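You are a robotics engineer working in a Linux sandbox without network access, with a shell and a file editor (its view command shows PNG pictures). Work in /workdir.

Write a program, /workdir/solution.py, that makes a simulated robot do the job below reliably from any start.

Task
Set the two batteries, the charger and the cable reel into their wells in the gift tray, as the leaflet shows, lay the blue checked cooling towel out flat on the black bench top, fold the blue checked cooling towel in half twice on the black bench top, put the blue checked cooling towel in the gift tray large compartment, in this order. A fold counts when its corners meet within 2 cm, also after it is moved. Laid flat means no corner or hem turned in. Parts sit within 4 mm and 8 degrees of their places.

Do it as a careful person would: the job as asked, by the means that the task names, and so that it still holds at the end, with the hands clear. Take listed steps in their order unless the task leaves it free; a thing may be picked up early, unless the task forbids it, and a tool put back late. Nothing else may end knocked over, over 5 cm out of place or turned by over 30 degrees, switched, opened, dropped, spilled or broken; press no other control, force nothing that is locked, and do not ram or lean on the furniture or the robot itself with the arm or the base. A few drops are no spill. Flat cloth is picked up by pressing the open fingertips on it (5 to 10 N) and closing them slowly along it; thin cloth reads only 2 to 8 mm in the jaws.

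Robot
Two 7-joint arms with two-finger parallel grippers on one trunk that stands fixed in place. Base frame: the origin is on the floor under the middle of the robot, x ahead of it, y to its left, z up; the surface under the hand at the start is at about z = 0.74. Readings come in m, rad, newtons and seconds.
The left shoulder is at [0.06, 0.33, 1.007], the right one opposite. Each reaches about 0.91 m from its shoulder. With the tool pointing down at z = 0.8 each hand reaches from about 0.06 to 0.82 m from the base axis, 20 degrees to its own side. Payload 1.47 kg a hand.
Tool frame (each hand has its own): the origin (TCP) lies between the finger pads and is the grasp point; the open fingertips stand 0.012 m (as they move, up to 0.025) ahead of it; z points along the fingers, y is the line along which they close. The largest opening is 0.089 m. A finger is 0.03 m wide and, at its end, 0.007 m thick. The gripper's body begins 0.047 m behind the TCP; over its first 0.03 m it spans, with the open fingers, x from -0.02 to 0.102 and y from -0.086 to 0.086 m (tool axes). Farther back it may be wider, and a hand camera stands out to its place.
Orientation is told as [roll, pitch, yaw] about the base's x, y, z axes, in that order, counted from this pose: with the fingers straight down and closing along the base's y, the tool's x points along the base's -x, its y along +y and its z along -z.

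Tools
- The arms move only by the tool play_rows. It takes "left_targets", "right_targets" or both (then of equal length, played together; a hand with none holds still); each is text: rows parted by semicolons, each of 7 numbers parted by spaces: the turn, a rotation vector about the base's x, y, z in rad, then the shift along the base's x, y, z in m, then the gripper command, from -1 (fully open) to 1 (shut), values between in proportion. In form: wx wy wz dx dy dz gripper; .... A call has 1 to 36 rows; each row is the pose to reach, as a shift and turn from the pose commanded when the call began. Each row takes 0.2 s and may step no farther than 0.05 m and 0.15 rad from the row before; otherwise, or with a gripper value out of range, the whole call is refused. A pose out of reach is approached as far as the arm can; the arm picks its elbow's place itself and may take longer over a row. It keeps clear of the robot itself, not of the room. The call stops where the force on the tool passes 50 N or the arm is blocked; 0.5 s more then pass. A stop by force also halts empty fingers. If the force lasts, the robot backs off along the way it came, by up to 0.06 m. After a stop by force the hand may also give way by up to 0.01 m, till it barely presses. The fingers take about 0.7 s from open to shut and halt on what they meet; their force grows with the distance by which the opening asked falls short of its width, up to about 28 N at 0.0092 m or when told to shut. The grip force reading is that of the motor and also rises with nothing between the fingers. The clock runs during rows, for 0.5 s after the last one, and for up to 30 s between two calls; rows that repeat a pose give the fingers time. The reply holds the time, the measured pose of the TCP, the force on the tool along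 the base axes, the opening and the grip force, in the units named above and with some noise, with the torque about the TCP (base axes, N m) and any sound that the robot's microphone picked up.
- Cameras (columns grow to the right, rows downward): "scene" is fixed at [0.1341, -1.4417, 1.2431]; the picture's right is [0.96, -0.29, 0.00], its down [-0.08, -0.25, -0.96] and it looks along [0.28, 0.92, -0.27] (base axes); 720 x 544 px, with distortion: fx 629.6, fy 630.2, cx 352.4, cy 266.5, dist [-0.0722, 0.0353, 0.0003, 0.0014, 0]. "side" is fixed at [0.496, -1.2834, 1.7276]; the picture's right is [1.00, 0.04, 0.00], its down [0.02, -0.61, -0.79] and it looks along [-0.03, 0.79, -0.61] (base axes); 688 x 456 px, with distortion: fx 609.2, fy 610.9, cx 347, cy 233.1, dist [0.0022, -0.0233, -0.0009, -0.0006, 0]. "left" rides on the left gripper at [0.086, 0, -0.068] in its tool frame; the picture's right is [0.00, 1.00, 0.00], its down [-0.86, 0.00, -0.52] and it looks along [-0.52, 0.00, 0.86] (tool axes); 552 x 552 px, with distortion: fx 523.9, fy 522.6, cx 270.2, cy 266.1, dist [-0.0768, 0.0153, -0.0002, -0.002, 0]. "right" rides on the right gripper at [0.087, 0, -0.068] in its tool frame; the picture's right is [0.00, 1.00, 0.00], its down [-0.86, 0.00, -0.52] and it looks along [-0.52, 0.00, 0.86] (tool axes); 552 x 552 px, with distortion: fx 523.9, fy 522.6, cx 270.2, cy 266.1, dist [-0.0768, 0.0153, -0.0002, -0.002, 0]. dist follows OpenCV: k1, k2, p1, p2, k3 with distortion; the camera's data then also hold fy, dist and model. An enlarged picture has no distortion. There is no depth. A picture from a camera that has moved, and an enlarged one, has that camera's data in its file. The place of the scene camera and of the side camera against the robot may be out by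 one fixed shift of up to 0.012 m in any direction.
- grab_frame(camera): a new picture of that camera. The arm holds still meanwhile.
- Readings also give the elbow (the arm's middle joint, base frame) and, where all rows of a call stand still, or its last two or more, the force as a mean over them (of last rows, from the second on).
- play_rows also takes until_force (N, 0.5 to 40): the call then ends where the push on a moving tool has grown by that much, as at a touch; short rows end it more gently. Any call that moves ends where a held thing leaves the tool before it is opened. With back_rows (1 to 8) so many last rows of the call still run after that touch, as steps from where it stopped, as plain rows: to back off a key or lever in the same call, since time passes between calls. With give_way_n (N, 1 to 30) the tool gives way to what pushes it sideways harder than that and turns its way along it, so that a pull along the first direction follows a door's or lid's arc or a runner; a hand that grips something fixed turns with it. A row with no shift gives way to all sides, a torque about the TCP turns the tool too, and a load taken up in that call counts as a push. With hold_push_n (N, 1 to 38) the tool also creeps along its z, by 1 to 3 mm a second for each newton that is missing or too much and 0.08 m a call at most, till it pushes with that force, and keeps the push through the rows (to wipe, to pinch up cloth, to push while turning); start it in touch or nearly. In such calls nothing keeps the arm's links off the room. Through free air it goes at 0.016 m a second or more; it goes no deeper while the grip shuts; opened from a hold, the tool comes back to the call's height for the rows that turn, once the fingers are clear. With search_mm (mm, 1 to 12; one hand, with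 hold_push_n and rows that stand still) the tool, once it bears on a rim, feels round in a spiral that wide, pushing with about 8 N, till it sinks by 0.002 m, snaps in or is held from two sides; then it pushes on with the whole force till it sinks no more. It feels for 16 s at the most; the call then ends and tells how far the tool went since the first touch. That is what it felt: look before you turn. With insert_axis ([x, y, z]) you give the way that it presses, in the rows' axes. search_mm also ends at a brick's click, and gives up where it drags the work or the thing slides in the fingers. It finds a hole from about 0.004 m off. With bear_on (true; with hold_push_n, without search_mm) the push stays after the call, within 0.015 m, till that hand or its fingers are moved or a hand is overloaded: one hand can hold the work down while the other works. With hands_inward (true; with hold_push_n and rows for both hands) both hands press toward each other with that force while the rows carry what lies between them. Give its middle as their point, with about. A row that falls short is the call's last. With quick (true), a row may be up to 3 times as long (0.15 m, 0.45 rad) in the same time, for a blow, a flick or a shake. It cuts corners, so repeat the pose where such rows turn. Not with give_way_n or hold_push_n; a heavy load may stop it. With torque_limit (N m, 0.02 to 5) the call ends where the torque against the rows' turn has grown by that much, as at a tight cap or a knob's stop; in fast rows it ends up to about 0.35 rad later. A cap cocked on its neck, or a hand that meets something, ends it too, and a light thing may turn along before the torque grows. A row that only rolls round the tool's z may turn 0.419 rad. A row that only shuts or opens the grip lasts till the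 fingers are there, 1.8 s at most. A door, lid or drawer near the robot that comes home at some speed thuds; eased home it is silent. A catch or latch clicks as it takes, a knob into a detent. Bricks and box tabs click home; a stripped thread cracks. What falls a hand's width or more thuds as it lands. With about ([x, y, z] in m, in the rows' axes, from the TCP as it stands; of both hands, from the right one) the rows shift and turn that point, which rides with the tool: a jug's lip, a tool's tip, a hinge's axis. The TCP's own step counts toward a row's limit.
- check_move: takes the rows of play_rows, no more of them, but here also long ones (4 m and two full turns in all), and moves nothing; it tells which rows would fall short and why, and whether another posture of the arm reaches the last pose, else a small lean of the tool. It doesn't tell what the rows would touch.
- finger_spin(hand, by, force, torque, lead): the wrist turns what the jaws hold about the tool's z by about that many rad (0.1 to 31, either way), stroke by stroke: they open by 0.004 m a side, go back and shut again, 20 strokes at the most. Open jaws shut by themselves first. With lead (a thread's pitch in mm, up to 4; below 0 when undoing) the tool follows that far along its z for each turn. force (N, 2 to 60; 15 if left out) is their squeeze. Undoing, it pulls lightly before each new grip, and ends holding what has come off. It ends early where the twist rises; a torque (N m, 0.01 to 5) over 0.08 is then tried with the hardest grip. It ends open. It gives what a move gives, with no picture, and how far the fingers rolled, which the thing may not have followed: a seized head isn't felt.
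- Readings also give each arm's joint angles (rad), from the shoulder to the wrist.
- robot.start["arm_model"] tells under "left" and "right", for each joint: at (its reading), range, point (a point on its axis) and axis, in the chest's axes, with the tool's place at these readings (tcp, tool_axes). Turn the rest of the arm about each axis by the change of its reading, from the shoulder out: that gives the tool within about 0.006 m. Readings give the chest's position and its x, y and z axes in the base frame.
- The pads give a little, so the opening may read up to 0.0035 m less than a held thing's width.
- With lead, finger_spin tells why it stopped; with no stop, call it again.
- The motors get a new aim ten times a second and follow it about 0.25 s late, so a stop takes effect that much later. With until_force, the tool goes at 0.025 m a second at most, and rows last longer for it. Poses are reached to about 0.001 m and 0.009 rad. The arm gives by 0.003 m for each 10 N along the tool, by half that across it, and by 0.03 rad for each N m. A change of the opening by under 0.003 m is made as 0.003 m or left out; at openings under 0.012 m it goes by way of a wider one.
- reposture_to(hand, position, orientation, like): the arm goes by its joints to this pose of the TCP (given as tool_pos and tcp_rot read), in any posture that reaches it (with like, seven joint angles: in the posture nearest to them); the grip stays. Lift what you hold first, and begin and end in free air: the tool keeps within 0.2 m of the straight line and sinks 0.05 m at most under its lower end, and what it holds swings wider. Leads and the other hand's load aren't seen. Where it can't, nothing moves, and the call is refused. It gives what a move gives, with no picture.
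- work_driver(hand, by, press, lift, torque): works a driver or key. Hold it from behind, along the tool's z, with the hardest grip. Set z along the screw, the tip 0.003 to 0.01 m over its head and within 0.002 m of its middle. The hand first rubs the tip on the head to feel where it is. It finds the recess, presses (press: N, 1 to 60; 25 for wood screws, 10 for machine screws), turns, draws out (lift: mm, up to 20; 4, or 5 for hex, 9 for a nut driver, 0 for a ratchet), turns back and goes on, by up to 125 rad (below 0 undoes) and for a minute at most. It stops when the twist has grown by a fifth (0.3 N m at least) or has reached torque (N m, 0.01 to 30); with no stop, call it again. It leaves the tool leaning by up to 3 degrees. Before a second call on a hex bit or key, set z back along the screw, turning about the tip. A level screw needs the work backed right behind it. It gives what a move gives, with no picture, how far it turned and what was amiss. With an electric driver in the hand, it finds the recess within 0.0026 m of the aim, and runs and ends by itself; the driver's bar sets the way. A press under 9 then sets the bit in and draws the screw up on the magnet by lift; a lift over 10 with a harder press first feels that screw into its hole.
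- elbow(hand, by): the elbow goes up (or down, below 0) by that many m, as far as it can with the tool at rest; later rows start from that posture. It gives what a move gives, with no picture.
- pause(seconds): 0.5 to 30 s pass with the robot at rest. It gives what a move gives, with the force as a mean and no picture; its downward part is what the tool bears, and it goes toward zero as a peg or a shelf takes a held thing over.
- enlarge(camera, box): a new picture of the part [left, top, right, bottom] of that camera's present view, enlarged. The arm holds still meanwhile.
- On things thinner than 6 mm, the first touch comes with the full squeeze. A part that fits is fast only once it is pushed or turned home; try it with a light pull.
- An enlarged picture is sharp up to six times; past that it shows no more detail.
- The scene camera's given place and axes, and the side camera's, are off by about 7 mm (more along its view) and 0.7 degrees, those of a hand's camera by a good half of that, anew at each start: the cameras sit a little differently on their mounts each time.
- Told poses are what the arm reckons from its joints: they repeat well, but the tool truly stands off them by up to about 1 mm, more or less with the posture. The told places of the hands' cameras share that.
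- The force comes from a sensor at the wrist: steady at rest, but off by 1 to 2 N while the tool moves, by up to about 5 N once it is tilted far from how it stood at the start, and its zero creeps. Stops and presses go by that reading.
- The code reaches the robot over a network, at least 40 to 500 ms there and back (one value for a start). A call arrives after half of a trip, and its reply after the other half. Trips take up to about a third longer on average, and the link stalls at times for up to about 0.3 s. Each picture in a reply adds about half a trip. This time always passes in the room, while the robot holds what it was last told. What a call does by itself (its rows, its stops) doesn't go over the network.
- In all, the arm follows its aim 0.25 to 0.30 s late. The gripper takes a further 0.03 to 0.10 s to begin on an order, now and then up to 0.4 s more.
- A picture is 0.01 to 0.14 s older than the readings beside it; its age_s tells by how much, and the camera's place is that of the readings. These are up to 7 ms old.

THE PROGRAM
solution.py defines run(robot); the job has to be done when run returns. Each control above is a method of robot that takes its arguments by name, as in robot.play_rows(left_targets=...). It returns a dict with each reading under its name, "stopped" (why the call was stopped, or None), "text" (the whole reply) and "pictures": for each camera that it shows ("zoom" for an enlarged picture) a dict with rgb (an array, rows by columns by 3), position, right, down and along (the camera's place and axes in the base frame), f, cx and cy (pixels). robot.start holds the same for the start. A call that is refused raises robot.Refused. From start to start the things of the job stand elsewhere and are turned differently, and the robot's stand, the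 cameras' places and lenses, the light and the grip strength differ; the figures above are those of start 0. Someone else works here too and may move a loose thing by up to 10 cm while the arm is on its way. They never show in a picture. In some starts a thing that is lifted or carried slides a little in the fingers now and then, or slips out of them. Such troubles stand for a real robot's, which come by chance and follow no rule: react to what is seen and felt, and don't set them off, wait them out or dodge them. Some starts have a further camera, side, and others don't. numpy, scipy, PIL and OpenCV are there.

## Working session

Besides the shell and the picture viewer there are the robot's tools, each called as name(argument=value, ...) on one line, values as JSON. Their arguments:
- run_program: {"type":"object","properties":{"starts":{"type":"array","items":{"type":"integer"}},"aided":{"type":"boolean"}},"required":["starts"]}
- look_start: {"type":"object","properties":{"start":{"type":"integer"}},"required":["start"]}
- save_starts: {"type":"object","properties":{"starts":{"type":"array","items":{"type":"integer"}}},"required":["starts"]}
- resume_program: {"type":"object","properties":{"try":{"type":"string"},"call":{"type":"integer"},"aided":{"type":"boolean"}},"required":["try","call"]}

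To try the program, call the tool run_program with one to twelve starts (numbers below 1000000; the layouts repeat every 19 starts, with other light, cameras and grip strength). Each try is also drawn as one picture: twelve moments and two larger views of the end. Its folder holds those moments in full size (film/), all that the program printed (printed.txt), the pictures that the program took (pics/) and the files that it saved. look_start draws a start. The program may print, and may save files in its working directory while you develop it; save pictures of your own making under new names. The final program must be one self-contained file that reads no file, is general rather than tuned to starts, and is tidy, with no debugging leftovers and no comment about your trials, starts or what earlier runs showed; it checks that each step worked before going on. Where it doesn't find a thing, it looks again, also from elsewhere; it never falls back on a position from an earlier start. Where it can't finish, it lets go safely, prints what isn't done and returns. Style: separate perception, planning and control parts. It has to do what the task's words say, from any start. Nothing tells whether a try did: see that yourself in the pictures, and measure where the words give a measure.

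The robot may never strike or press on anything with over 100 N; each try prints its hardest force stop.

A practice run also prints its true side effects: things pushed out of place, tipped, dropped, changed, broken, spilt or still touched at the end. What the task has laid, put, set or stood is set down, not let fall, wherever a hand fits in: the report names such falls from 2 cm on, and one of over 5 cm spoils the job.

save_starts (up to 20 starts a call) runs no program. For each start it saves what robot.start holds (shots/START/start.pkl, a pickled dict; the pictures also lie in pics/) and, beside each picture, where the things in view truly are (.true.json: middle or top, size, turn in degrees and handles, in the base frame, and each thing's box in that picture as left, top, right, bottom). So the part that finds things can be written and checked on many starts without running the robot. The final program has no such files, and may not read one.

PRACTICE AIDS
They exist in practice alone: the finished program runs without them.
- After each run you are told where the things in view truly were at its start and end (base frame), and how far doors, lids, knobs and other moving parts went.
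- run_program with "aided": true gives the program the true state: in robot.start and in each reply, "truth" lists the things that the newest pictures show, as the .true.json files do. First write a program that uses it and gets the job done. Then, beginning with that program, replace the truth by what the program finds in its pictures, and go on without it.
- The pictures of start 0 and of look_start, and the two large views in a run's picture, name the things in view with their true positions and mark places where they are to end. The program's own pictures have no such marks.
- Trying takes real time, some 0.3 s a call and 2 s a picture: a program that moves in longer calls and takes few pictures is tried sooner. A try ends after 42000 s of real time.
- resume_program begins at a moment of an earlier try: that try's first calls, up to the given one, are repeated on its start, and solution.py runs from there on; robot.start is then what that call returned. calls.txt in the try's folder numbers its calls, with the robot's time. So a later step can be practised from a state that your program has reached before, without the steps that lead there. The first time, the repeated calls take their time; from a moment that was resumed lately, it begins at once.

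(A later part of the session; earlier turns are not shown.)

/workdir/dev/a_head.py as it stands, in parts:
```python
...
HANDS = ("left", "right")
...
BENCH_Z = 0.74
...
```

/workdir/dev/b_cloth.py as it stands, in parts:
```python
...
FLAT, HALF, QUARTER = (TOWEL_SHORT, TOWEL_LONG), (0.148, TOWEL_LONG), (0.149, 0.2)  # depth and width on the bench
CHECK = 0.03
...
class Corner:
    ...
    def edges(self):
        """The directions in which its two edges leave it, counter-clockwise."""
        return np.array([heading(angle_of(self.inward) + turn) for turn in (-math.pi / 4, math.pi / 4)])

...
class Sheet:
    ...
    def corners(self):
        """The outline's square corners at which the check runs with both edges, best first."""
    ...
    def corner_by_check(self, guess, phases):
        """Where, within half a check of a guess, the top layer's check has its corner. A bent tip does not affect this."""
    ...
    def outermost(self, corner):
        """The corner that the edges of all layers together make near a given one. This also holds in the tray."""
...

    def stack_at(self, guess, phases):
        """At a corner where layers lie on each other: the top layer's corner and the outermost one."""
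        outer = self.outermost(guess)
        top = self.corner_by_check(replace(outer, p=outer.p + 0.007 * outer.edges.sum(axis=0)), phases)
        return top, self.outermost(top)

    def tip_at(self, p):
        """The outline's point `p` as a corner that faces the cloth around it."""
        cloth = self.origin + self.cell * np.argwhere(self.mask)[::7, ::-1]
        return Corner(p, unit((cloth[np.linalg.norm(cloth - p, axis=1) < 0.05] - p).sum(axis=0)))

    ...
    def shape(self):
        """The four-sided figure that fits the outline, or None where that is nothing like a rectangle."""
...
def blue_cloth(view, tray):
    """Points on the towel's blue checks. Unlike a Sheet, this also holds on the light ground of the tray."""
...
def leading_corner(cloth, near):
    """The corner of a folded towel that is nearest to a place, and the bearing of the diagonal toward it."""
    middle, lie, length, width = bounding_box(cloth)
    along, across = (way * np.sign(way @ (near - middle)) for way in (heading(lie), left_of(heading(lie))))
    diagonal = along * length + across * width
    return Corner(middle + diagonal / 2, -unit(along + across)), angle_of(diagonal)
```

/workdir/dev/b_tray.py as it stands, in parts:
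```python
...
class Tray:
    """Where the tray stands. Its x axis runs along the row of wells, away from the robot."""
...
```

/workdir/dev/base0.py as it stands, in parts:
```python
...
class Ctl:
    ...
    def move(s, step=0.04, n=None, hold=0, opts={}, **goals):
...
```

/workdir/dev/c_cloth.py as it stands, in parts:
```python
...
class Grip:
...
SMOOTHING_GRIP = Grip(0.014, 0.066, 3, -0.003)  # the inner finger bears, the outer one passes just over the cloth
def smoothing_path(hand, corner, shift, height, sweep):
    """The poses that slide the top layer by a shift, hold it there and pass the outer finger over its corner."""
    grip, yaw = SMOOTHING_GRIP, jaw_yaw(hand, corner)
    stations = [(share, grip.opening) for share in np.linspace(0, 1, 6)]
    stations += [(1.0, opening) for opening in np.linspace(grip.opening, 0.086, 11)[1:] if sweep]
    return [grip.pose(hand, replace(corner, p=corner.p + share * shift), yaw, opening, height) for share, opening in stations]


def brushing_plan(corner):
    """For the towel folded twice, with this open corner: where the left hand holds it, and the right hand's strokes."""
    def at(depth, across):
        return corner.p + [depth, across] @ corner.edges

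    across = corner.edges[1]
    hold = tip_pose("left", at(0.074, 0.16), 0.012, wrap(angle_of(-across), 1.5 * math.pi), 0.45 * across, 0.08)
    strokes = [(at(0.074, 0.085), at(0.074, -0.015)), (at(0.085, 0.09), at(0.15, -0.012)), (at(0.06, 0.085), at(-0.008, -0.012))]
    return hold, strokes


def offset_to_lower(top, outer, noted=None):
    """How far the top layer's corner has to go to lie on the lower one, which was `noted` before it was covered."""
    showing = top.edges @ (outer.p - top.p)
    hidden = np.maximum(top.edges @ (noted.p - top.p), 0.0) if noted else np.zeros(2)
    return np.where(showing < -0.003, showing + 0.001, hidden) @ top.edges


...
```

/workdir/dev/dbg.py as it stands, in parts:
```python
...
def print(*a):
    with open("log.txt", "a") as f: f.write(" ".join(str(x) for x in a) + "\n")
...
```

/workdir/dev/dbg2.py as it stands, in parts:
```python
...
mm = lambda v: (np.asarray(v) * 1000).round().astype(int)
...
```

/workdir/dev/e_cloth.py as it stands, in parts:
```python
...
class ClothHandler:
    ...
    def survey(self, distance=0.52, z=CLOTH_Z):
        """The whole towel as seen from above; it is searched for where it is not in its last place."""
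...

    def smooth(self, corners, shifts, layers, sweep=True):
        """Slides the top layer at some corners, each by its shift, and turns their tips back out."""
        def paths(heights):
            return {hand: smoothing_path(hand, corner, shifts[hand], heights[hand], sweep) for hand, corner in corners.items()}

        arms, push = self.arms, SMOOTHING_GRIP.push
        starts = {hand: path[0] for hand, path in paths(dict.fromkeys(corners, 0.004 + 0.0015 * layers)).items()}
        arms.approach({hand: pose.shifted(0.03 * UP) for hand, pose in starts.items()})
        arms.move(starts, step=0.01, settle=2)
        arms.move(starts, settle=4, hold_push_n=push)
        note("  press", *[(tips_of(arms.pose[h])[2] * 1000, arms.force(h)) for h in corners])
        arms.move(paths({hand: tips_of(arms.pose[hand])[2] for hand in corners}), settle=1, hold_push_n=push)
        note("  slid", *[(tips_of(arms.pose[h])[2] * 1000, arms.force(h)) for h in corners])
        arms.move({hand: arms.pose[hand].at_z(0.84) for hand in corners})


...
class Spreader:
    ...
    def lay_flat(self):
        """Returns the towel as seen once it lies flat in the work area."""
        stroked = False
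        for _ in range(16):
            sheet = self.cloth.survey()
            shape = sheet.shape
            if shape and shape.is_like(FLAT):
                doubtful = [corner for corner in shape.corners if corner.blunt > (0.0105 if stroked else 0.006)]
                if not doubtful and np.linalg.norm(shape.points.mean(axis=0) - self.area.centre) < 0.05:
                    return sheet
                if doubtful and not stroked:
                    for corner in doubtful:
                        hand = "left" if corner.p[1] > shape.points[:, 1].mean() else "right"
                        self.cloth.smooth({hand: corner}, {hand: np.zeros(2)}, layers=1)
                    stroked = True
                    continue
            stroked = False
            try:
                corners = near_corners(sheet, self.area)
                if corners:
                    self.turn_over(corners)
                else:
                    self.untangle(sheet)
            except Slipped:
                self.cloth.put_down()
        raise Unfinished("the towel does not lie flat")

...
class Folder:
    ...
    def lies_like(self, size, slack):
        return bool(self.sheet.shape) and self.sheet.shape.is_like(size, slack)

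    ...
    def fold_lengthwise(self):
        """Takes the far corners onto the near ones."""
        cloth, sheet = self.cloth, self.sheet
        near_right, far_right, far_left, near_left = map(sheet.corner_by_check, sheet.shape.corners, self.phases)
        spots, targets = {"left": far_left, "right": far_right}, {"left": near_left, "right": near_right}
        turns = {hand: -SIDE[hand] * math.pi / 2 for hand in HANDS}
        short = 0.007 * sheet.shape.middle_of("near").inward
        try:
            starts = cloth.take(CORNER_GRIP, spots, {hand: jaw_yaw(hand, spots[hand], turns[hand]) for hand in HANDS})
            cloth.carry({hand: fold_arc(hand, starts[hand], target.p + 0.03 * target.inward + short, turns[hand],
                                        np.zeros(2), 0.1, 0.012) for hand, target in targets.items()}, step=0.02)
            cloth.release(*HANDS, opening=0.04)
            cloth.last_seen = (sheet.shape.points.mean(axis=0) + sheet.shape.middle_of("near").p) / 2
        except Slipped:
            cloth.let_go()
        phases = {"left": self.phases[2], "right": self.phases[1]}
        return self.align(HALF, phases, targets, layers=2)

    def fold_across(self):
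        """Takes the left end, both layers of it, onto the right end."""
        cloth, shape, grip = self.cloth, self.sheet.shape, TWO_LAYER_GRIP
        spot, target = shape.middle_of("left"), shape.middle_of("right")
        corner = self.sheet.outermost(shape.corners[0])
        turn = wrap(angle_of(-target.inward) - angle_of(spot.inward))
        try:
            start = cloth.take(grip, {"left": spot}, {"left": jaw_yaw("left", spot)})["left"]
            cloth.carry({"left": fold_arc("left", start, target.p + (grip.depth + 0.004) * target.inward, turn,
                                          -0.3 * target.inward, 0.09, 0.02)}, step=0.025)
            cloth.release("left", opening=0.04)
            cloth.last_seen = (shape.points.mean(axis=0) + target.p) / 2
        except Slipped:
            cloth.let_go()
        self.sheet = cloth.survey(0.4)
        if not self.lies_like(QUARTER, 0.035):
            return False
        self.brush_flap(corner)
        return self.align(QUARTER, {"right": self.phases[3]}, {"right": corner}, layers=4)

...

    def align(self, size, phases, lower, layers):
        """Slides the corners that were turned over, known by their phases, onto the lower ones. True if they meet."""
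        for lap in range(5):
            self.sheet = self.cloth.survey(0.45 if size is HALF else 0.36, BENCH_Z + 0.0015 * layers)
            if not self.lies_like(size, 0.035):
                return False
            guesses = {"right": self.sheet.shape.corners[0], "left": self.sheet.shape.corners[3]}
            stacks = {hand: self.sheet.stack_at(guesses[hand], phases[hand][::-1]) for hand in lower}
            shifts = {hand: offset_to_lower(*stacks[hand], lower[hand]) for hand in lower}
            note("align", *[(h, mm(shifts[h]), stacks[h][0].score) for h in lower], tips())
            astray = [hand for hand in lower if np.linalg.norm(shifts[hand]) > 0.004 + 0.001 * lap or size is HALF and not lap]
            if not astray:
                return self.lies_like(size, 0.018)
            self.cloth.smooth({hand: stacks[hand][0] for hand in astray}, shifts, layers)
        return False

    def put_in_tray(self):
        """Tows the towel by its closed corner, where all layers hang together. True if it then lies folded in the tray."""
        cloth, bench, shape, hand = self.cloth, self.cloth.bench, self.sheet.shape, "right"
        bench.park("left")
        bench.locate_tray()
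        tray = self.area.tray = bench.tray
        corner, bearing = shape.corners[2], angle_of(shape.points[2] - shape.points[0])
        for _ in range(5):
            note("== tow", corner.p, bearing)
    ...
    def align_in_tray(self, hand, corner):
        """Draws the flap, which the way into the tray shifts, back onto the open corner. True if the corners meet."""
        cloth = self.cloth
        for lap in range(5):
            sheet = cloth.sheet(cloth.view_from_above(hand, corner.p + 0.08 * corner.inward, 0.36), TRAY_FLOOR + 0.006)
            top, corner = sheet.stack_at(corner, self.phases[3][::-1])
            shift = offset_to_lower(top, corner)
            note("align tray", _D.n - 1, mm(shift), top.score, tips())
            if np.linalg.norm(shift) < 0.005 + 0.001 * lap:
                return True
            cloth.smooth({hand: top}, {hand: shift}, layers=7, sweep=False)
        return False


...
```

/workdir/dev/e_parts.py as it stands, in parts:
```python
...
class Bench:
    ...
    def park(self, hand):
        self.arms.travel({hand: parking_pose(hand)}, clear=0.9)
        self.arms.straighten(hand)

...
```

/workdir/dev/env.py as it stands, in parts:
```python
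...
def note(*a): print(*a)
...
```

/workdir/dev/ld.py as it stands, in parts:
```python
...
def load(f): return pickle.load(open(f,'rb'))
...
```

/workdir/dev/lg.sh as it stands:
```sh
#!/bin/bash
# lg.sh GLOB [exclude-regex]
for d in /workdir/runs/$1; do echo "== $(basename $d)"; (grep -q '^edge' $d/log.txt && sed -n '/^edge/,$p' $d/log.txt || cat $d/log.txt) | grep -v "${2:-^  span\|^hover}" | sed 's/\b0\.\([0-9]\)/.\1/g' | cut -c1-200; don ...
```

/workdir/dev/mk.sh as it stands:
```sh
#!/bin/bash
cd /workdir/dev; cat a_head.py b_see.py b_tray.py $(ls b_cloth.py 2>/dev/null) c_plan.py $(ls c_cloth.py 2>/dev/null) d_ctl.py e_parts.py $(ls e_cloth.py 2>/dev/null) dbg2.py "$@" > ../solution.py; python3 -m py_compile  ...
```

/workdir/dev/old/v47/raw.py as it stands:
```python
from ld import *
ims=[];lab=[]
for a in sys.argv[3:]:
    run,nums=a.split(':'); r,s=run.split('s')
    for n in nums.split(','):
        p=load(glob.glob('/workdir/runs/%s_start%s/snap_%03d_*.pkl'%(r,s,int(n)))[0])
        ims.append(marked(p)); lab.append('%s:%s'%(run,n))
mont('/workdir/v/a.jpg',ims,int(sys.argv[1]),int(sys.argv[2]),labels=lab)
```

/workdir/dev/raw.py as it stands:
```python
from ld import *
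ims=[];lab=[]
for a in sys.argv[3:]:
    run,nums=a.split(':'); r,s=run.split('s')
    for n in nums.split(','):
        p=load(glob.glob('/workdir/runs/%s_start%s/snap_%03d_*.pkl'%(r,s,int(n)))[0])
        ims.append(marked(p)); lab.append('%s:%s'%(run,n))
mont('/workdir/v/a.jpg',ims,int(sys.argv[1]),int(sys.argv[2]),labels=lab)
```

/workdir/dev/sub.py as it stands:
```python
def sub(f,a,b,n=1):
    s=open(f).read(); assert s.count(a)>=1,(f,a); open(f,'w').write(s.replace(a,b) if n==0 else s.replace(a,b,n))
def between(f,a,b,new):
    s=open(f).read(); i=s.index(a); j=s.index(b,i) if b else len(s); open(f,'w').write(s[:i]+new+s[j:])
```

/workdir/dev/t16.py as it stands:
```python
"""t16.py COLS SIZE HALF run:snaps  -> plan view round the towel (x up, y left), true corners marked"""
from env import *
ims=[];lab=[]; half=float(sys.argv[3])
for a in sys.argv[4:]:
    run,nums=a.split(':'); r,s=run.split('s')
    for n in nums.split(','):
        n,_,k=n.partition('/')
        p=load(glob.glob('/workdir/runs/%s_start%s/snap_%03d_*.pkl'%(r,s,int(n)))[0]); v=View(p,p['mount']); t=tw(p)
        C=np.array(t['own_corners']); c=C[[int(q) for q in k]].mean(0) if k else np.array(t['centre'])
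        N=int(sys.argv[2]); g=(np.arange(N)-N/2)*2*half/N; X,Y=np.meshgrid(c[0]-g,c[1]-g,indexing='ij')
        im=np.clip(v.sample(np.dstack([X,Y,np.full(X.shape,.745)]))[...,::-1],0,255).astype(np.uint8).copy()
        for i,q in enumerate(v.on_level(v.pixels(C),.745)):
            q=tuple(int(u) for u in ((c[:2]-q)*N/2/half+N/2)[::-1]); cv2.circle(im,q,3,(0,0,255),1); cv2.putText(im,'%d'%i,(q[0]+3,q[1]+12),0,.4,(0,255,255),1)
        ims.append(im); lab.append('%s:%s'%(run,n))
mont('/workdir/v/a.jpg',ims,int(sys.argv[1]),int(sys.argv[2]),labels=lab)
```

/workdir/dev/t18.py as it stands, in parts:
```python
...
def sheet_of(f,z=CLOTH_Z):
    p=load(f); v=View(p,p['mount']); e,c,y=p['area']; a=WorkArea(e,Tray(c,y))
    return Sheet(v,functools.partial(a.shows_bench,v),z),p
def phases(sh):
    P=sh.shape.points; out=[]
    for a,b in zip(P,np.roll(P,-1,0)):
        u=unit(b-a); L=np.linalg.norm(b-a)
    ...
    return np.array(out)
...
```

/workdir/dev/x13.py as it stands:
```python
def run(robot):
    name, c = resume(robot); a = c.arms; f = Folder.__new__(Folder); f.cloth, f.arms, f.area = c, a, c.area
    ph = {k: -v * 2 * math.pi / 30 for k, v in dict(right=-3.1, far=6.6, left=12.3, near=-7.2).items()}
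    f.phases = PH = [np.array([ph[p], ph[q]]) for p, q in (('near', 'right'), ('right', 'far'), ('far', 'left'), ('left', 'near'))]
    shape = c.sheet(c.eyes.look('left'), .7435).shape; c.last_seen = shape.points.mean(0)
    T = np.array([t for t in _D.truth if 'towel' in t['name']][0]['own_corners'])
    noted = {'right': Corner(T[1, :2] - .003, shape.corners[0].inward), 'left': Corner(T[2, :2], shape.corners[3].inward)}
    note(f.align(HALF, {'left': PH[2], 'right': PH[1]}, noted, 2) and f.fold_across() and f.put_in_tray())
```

```bash
cd /workdir/dev; ./lg.sh '06[12]_*' '^hover\|^  press\|^  slid' | cut -c1-170
```

```text
== 061_start25
048s25
survey 1 call 252 .508 ([144. 401. 150. 397.] 3 (3 3 0 7)) 01:10,-4,-4 z4 23:-19,-9,-2 z2
align (right [10  1] 1.438) (left [22 -1] 1.446) 01:10,-4,-4 z4 23:-19,-9,-2 z2
survey 2 call 266 .499 ([148. 402. 142. 395.] 4 (2 4 0 4)) 01:4,-1,-6 z7 23:0,-4,1 z2
align (right [3 0] 1.443) (left [ 2 -4] 1.363) 01:4,-1,-6 z7 23:0,-4,1 z2
  touch (2.000 .588 10.180 1.265)
pinched 3.600
survey 4 call 285 .257 ([149. 197. 150. 199.] 2 (5 1 2 0)) -10,-2,4 -3,-8,0 14,13,26 -2,-3,13 SPREAD 37
survey 5 call 311 .252 ([156. 192. 142. 200.] 3 (8 2 0 1)) -14,4,4 -7,-2,0 22,-3,4 -3,0,14 SPREAD 37
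align (right [4 6] 1.385) -14,4,4 -7,-2,0 22,-3,4 -3,0,14 SPREAD 37
SHORT right [.344 .063 .805] -3.761 [.07  .098] [.342 .017 .846] -3.715 [.067 .087] (-1.033 -.569 1.826 2.152 .628 1.052 .998)
SHORT right [.344 .063 .805] -3.761 [.07  .098] [.342 .017 .846] -3.716 [.064 .085] (-1.033 -.569 1.824 2.152 .630 1.051 .998)
SHORT right [.344 .063 .775] -3.761 [.07  .098] [.342 .019 .893] -3.716 [.066 .086] (-.948 -.489 1.714 2.103 .518 1.138 1.070)
SHORT right [.342 .019 .84 ] -3.716 [.066 .085] [.342 .019 .892] -3.719 [.069 .09 ] (-.956 -.492 1.721 2.098 .518 1.145 1.072)
survey 6 call 324 .252 ([156. 192. 142. 200.] 3 (8 2 0 1)) -14,4,4 -7,-2,0 22,-3,4 -3,0,14 SPREAD 37
align (right [4 6] 1.384) -14,4,4 -7,-2,0 22,-3,4 -3,0,14 SPREAD 37
SHORT right [.344 .063 .805] -3.761 [.07  .098] [.342 .014 .847] -3.712 [.06 .09] (-1.114 -.417 1.941 2.175 .454 .974 1.119)
SHORT right [.344 .063 .805] -3.761 [.07  .098] [.342 .015 .846] -3.712 [.06 .09] (-1.117 -.422 1.946 2.171 .459 .974 1.117)
SHORT right [.344 .063 .775] -3.761 [.07  .098] [.342 .017 .896] -3.712 [.059 .093] (-.962 -.389 1.756 2.114 .407 1.101 1.147)
SHORT right [.342 .017 .84 ] -3.712 [.06 .09] [.342 .017 .894] -3.720 [.06  .092] (-.963 -.393 1.759 2.115 .412 1.100 1.150)
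survey 7 call 337 .252 ([156. 192. 142. 200.] 3 (8 2 0 1)) -14,4,4 -7,-2,0 22,-3,4 -3,0,14 SPREAD 37
align (right [  8 -20] 1.375) -14,4,4 -7,-2,0 22,-3,4 -3,0,14 SPREAD 37
SHORT right [.339 .093 .805] -.611 [.069 .098] [.337 .015 .855] -.896 [.059 .085] (.351 .162 .560 2.197 -.115 .913 -1.260)
SHORT right [.339 .093 .805] -.611 [.069 .098] [.337 .018 .855] -.897 [.06  .087] (.354 .169 .560 2.190 -.119 .916 -1.255)
SHORT right [.339 .093 .775] -.611 [.069 .098] [.337 .019 .896] -.889 [.059 .086] (.344 .096 .571 2.136 -.066 1.028 -1.300)
STOP stopped in row 1 (left hand): the arm was blocked (arm near the other arm); the commanded pose is now the measured one 625.600 [.337 .023 .89 ]
survey 8 call 350 .252 ([156. 192. 142. 200.] 3 (8 2 0 1)) -14,4,4 -7,-2,0 22,-3,4 -3,0,14 SPREAD 37
align (right [4 5] 1.384) -14,4,4 -7,-2,0 22,-3,4 -3,0,14 SPREAD 37
== tow [.446 .223] .990
  touch (4.000 1.809 3.720 -3.543)
pinched 6.000
packed 12 (([ .517 -.136] 3.121 .197 .162) [-.092 -.026] [.106 .138]) [[.426,-.053,.752],[.425,-.053,.745],[.417,-.086,.751],[.419,-.071,.759]] .270 spread 34
align tray 13 [0 0] 1.437 4,13,11 3,13,4 -5,-20,10 -3,-5,18 SPREAD 34
True
== 062_start21
048s21
survey 1 call 248 .502 ([144. 397. 150. 393.] 3 (3 1 0 0)) 01:5,-4,1 z7 23:4,-11,2 z2
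align (right [5 0] 1.401) (left [-4  5] 1.452) 01:5,-4,1 z7 23:4,-11,2 z2
survey 2 call 262 .505 ([146. 398. 149. 393.] 3 (4 1 1 1)) 01:3,-2,0 z7 23:4,-5,2 z2
align (right [0 0] 1.445) (left [0 0] 1.459) 01:3,-2,0 z7 23:4,-5,2 z2
  touch (2.000 1.486 7.630 -18.099)
pinched 3.200
survey 4 call 281 .259 ([145. 200. 151. 203.] 1 (2 1 1 0)) -9,-3,6 -5,-5,6 9,15,17 5,-6,10 SPREAD 27
survey 5 call 306 .252 ([147. 196. 147. 198.] 2 (3 3 0 0)) -4,-1,3 -2,-3,3 -1,7,8 6,-4,8 SPREAD 13
align (right [  1 -11] 1.433) -4,-1,3 -2,-3,3 -1,7,8 6,-4,8 SPREAD 13
SHORT right [ .452 -.021  .805] -3.859 [.079 .09 ] [ .438 -.082  .854] -3.782 [.071 .08 ] (.703 .169 -.113 2.164 -.010 .915 1.239)
SHORT right [ .452 -.021  .805] -3.859 [.079 .09 ] [ .438 -.081  .855] -3.782 [.072 .081] (.703 .168 -.113 2.162 -.012 .918 1.239)
SHORT right [ .452 -.021  .775] -3.859 [.079 .09 ] [ .438 -.079  .895] -3.782 [.072 .081] (.703 .108 -.108 2.108 -.019 1.030 1.244)
SHORT right [ .439 -.079  .84 ] -3.782 [.072 .081] [ .439 -.079  .894] -3.782 [.071 .08 ] (.703 .110 -.108 2.110 -.017 1.026 1.244)
survey 6 call 319 .252 ([147. 197. 147. 199.] 1 (3 3 1 0)) -4,-1,3 -2,-3,3 -1,7,8 6,-4,8 SPREAD 13
align (right [  1 -11] 1.435) -4,-1,3 -2,-3,3 -1,7,8 6,-4,8 SPREAD 13
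SHORT right [ .452 -.02   .805] -3.860 [.079 .09 ] [ .437 -.081  .855] -3.784 [.069 .083] (.742 .168 -.150 2.164 -.007 .915 1.241)
SHORT right [ .452 -.02   .805] -3.860 [.079 .09 ] [ .437 -.081  .855] -3.784 [.068 .083] (.742 .168 -.150 2.166 -.007 .913 1.241)
SHORT right [ .452 -.02   .775] -3.860 [.079 .09 ] [ .438 -.079  .894] -3.784 [.068 .083] (.740 .108 -.145 2.112 -.017 1.025 1.248)
SHORT right [ .438 -.079  .84 ] -3.784 [.068 .083] [ .438 -.079  .894] -3.784 [.068 .083] (.740 .108 -.145 2.112 -.017 1.025 1.248)
survey 7 call 332 .252 ([147. 197. 147. 199.] 1 (3 3 0 0)) -4,-1,3 -2,-3,3 -1,7,8 6,-4,8 SPREAD 13
align (right [  1 -11] 1.433) -4,-1,3 -2,-3,3 -1,7,8 6,-4,8 SPREAD 13
SHORT right [ .452 -.02   .805] -3.860 [.079 .09 ] [ .437 -.081  .854] -3.778 [.069 .081] (.794 .171 -.202 2.166 .007 .911 1.225)
SHORT right [ .452 -.02   .805] -3.860 [.079 .09 ] [ .437 -.081  .854] -3.778 [.069 .081] (.794 .171 -.202 2.166 .007 .911 1.225)
SHORT right [ .452 -.02   .775] -3.860 [.079 .09 ] [ .439 -.078  .896] -3.778 [.069 .081] (.792 .110 -.197 2.107 -.009 1.030 1.236)
SHORT right [ .438 -.078  .84 ] -3.778 [.069 .081] [ .438 -.079  .89 ] -3.778 [.067 .076] (.791 .113 -.197 2.121 -.005 1.009 1.232)
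survey 8 call 345 .252 ([147. 197. 147. 199.] 2 (3 3 0 0)) -4,-1,3 -2,-3,3 -1,7,8 6,-4,8 SPREAD 13
align (right [  1 -11] 1.435) -4,-1,3 -2,-3,3 -1,7,8 6,-4,8 SPREAD 13
SHORT right [ .452 -.02   .805] -3.860 [.079 .09 ] [ .437 -.081  .853] -3.777 [.072 .08 ] (.820 .171 -.232 2.168 .016 .909 1.215)
SHORT right [ .452 -.02   .805] -3.860 [.079 .09 ] [ .438 -.082  .854] -3.779 [.072 .079] (.820 .171 -.234 2.166 .016 .911 1.213)
SHORT right [ .452 -.02   .775] -3.860 [.079 .09 ] [ .438 -.079  .894] -3.785 [.072 .079] (.820 .112 -.229 2.112 .000 1.025 1.236)
SHORT right [ .438 -.079  .84 ] -3.787 [.071 .077] [ .438 -.079  .892] -3.787 [.072 .079] (.819 .115 -.229 2.115 .000 1.019 1.236)
survey 9 call 358 .252 ([147. 197. 147. 199.] 1 (3 3 0 0)) -4,-1,3 -2,-3,3 -1,7,8 6,-4,8 SPREAD 13
align (right [  1 -11] 1.434) -4,-1,3 -2,-3,3 -1,7,8 6,-4,8 SPREAD 13
SHORT right [ .452 -.02   .805] -3.860 [.079 .09 ] [ .438 -.08   .854] -3.784 [.064 .078] (.894 .173 -.304 2.168 .026 .906 1.216)
SHORT right [ .452 -.02   .805] -3.860 [.079 .09 ] [ .438 -.08   .854] -3.786 [.064 .081] (.894 .175 -.304 2.164 .026 .908 1.216)
SHORT right [ .452 -.02   .775] -3.860 [.079 .09 ] [ .439 -.078  .896] -3.786 [.065 .082] (.892 .110 -.300 2.110 .002 1.026 1.236)
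SHORT right [ .439 -.078  .84 ] -3.786 [.064 .081] [ .439 -.078  .89 ] -3.786 [.065 .082] (.890 .119 -.298 2.117 .003 1.011 1.234)
False
```

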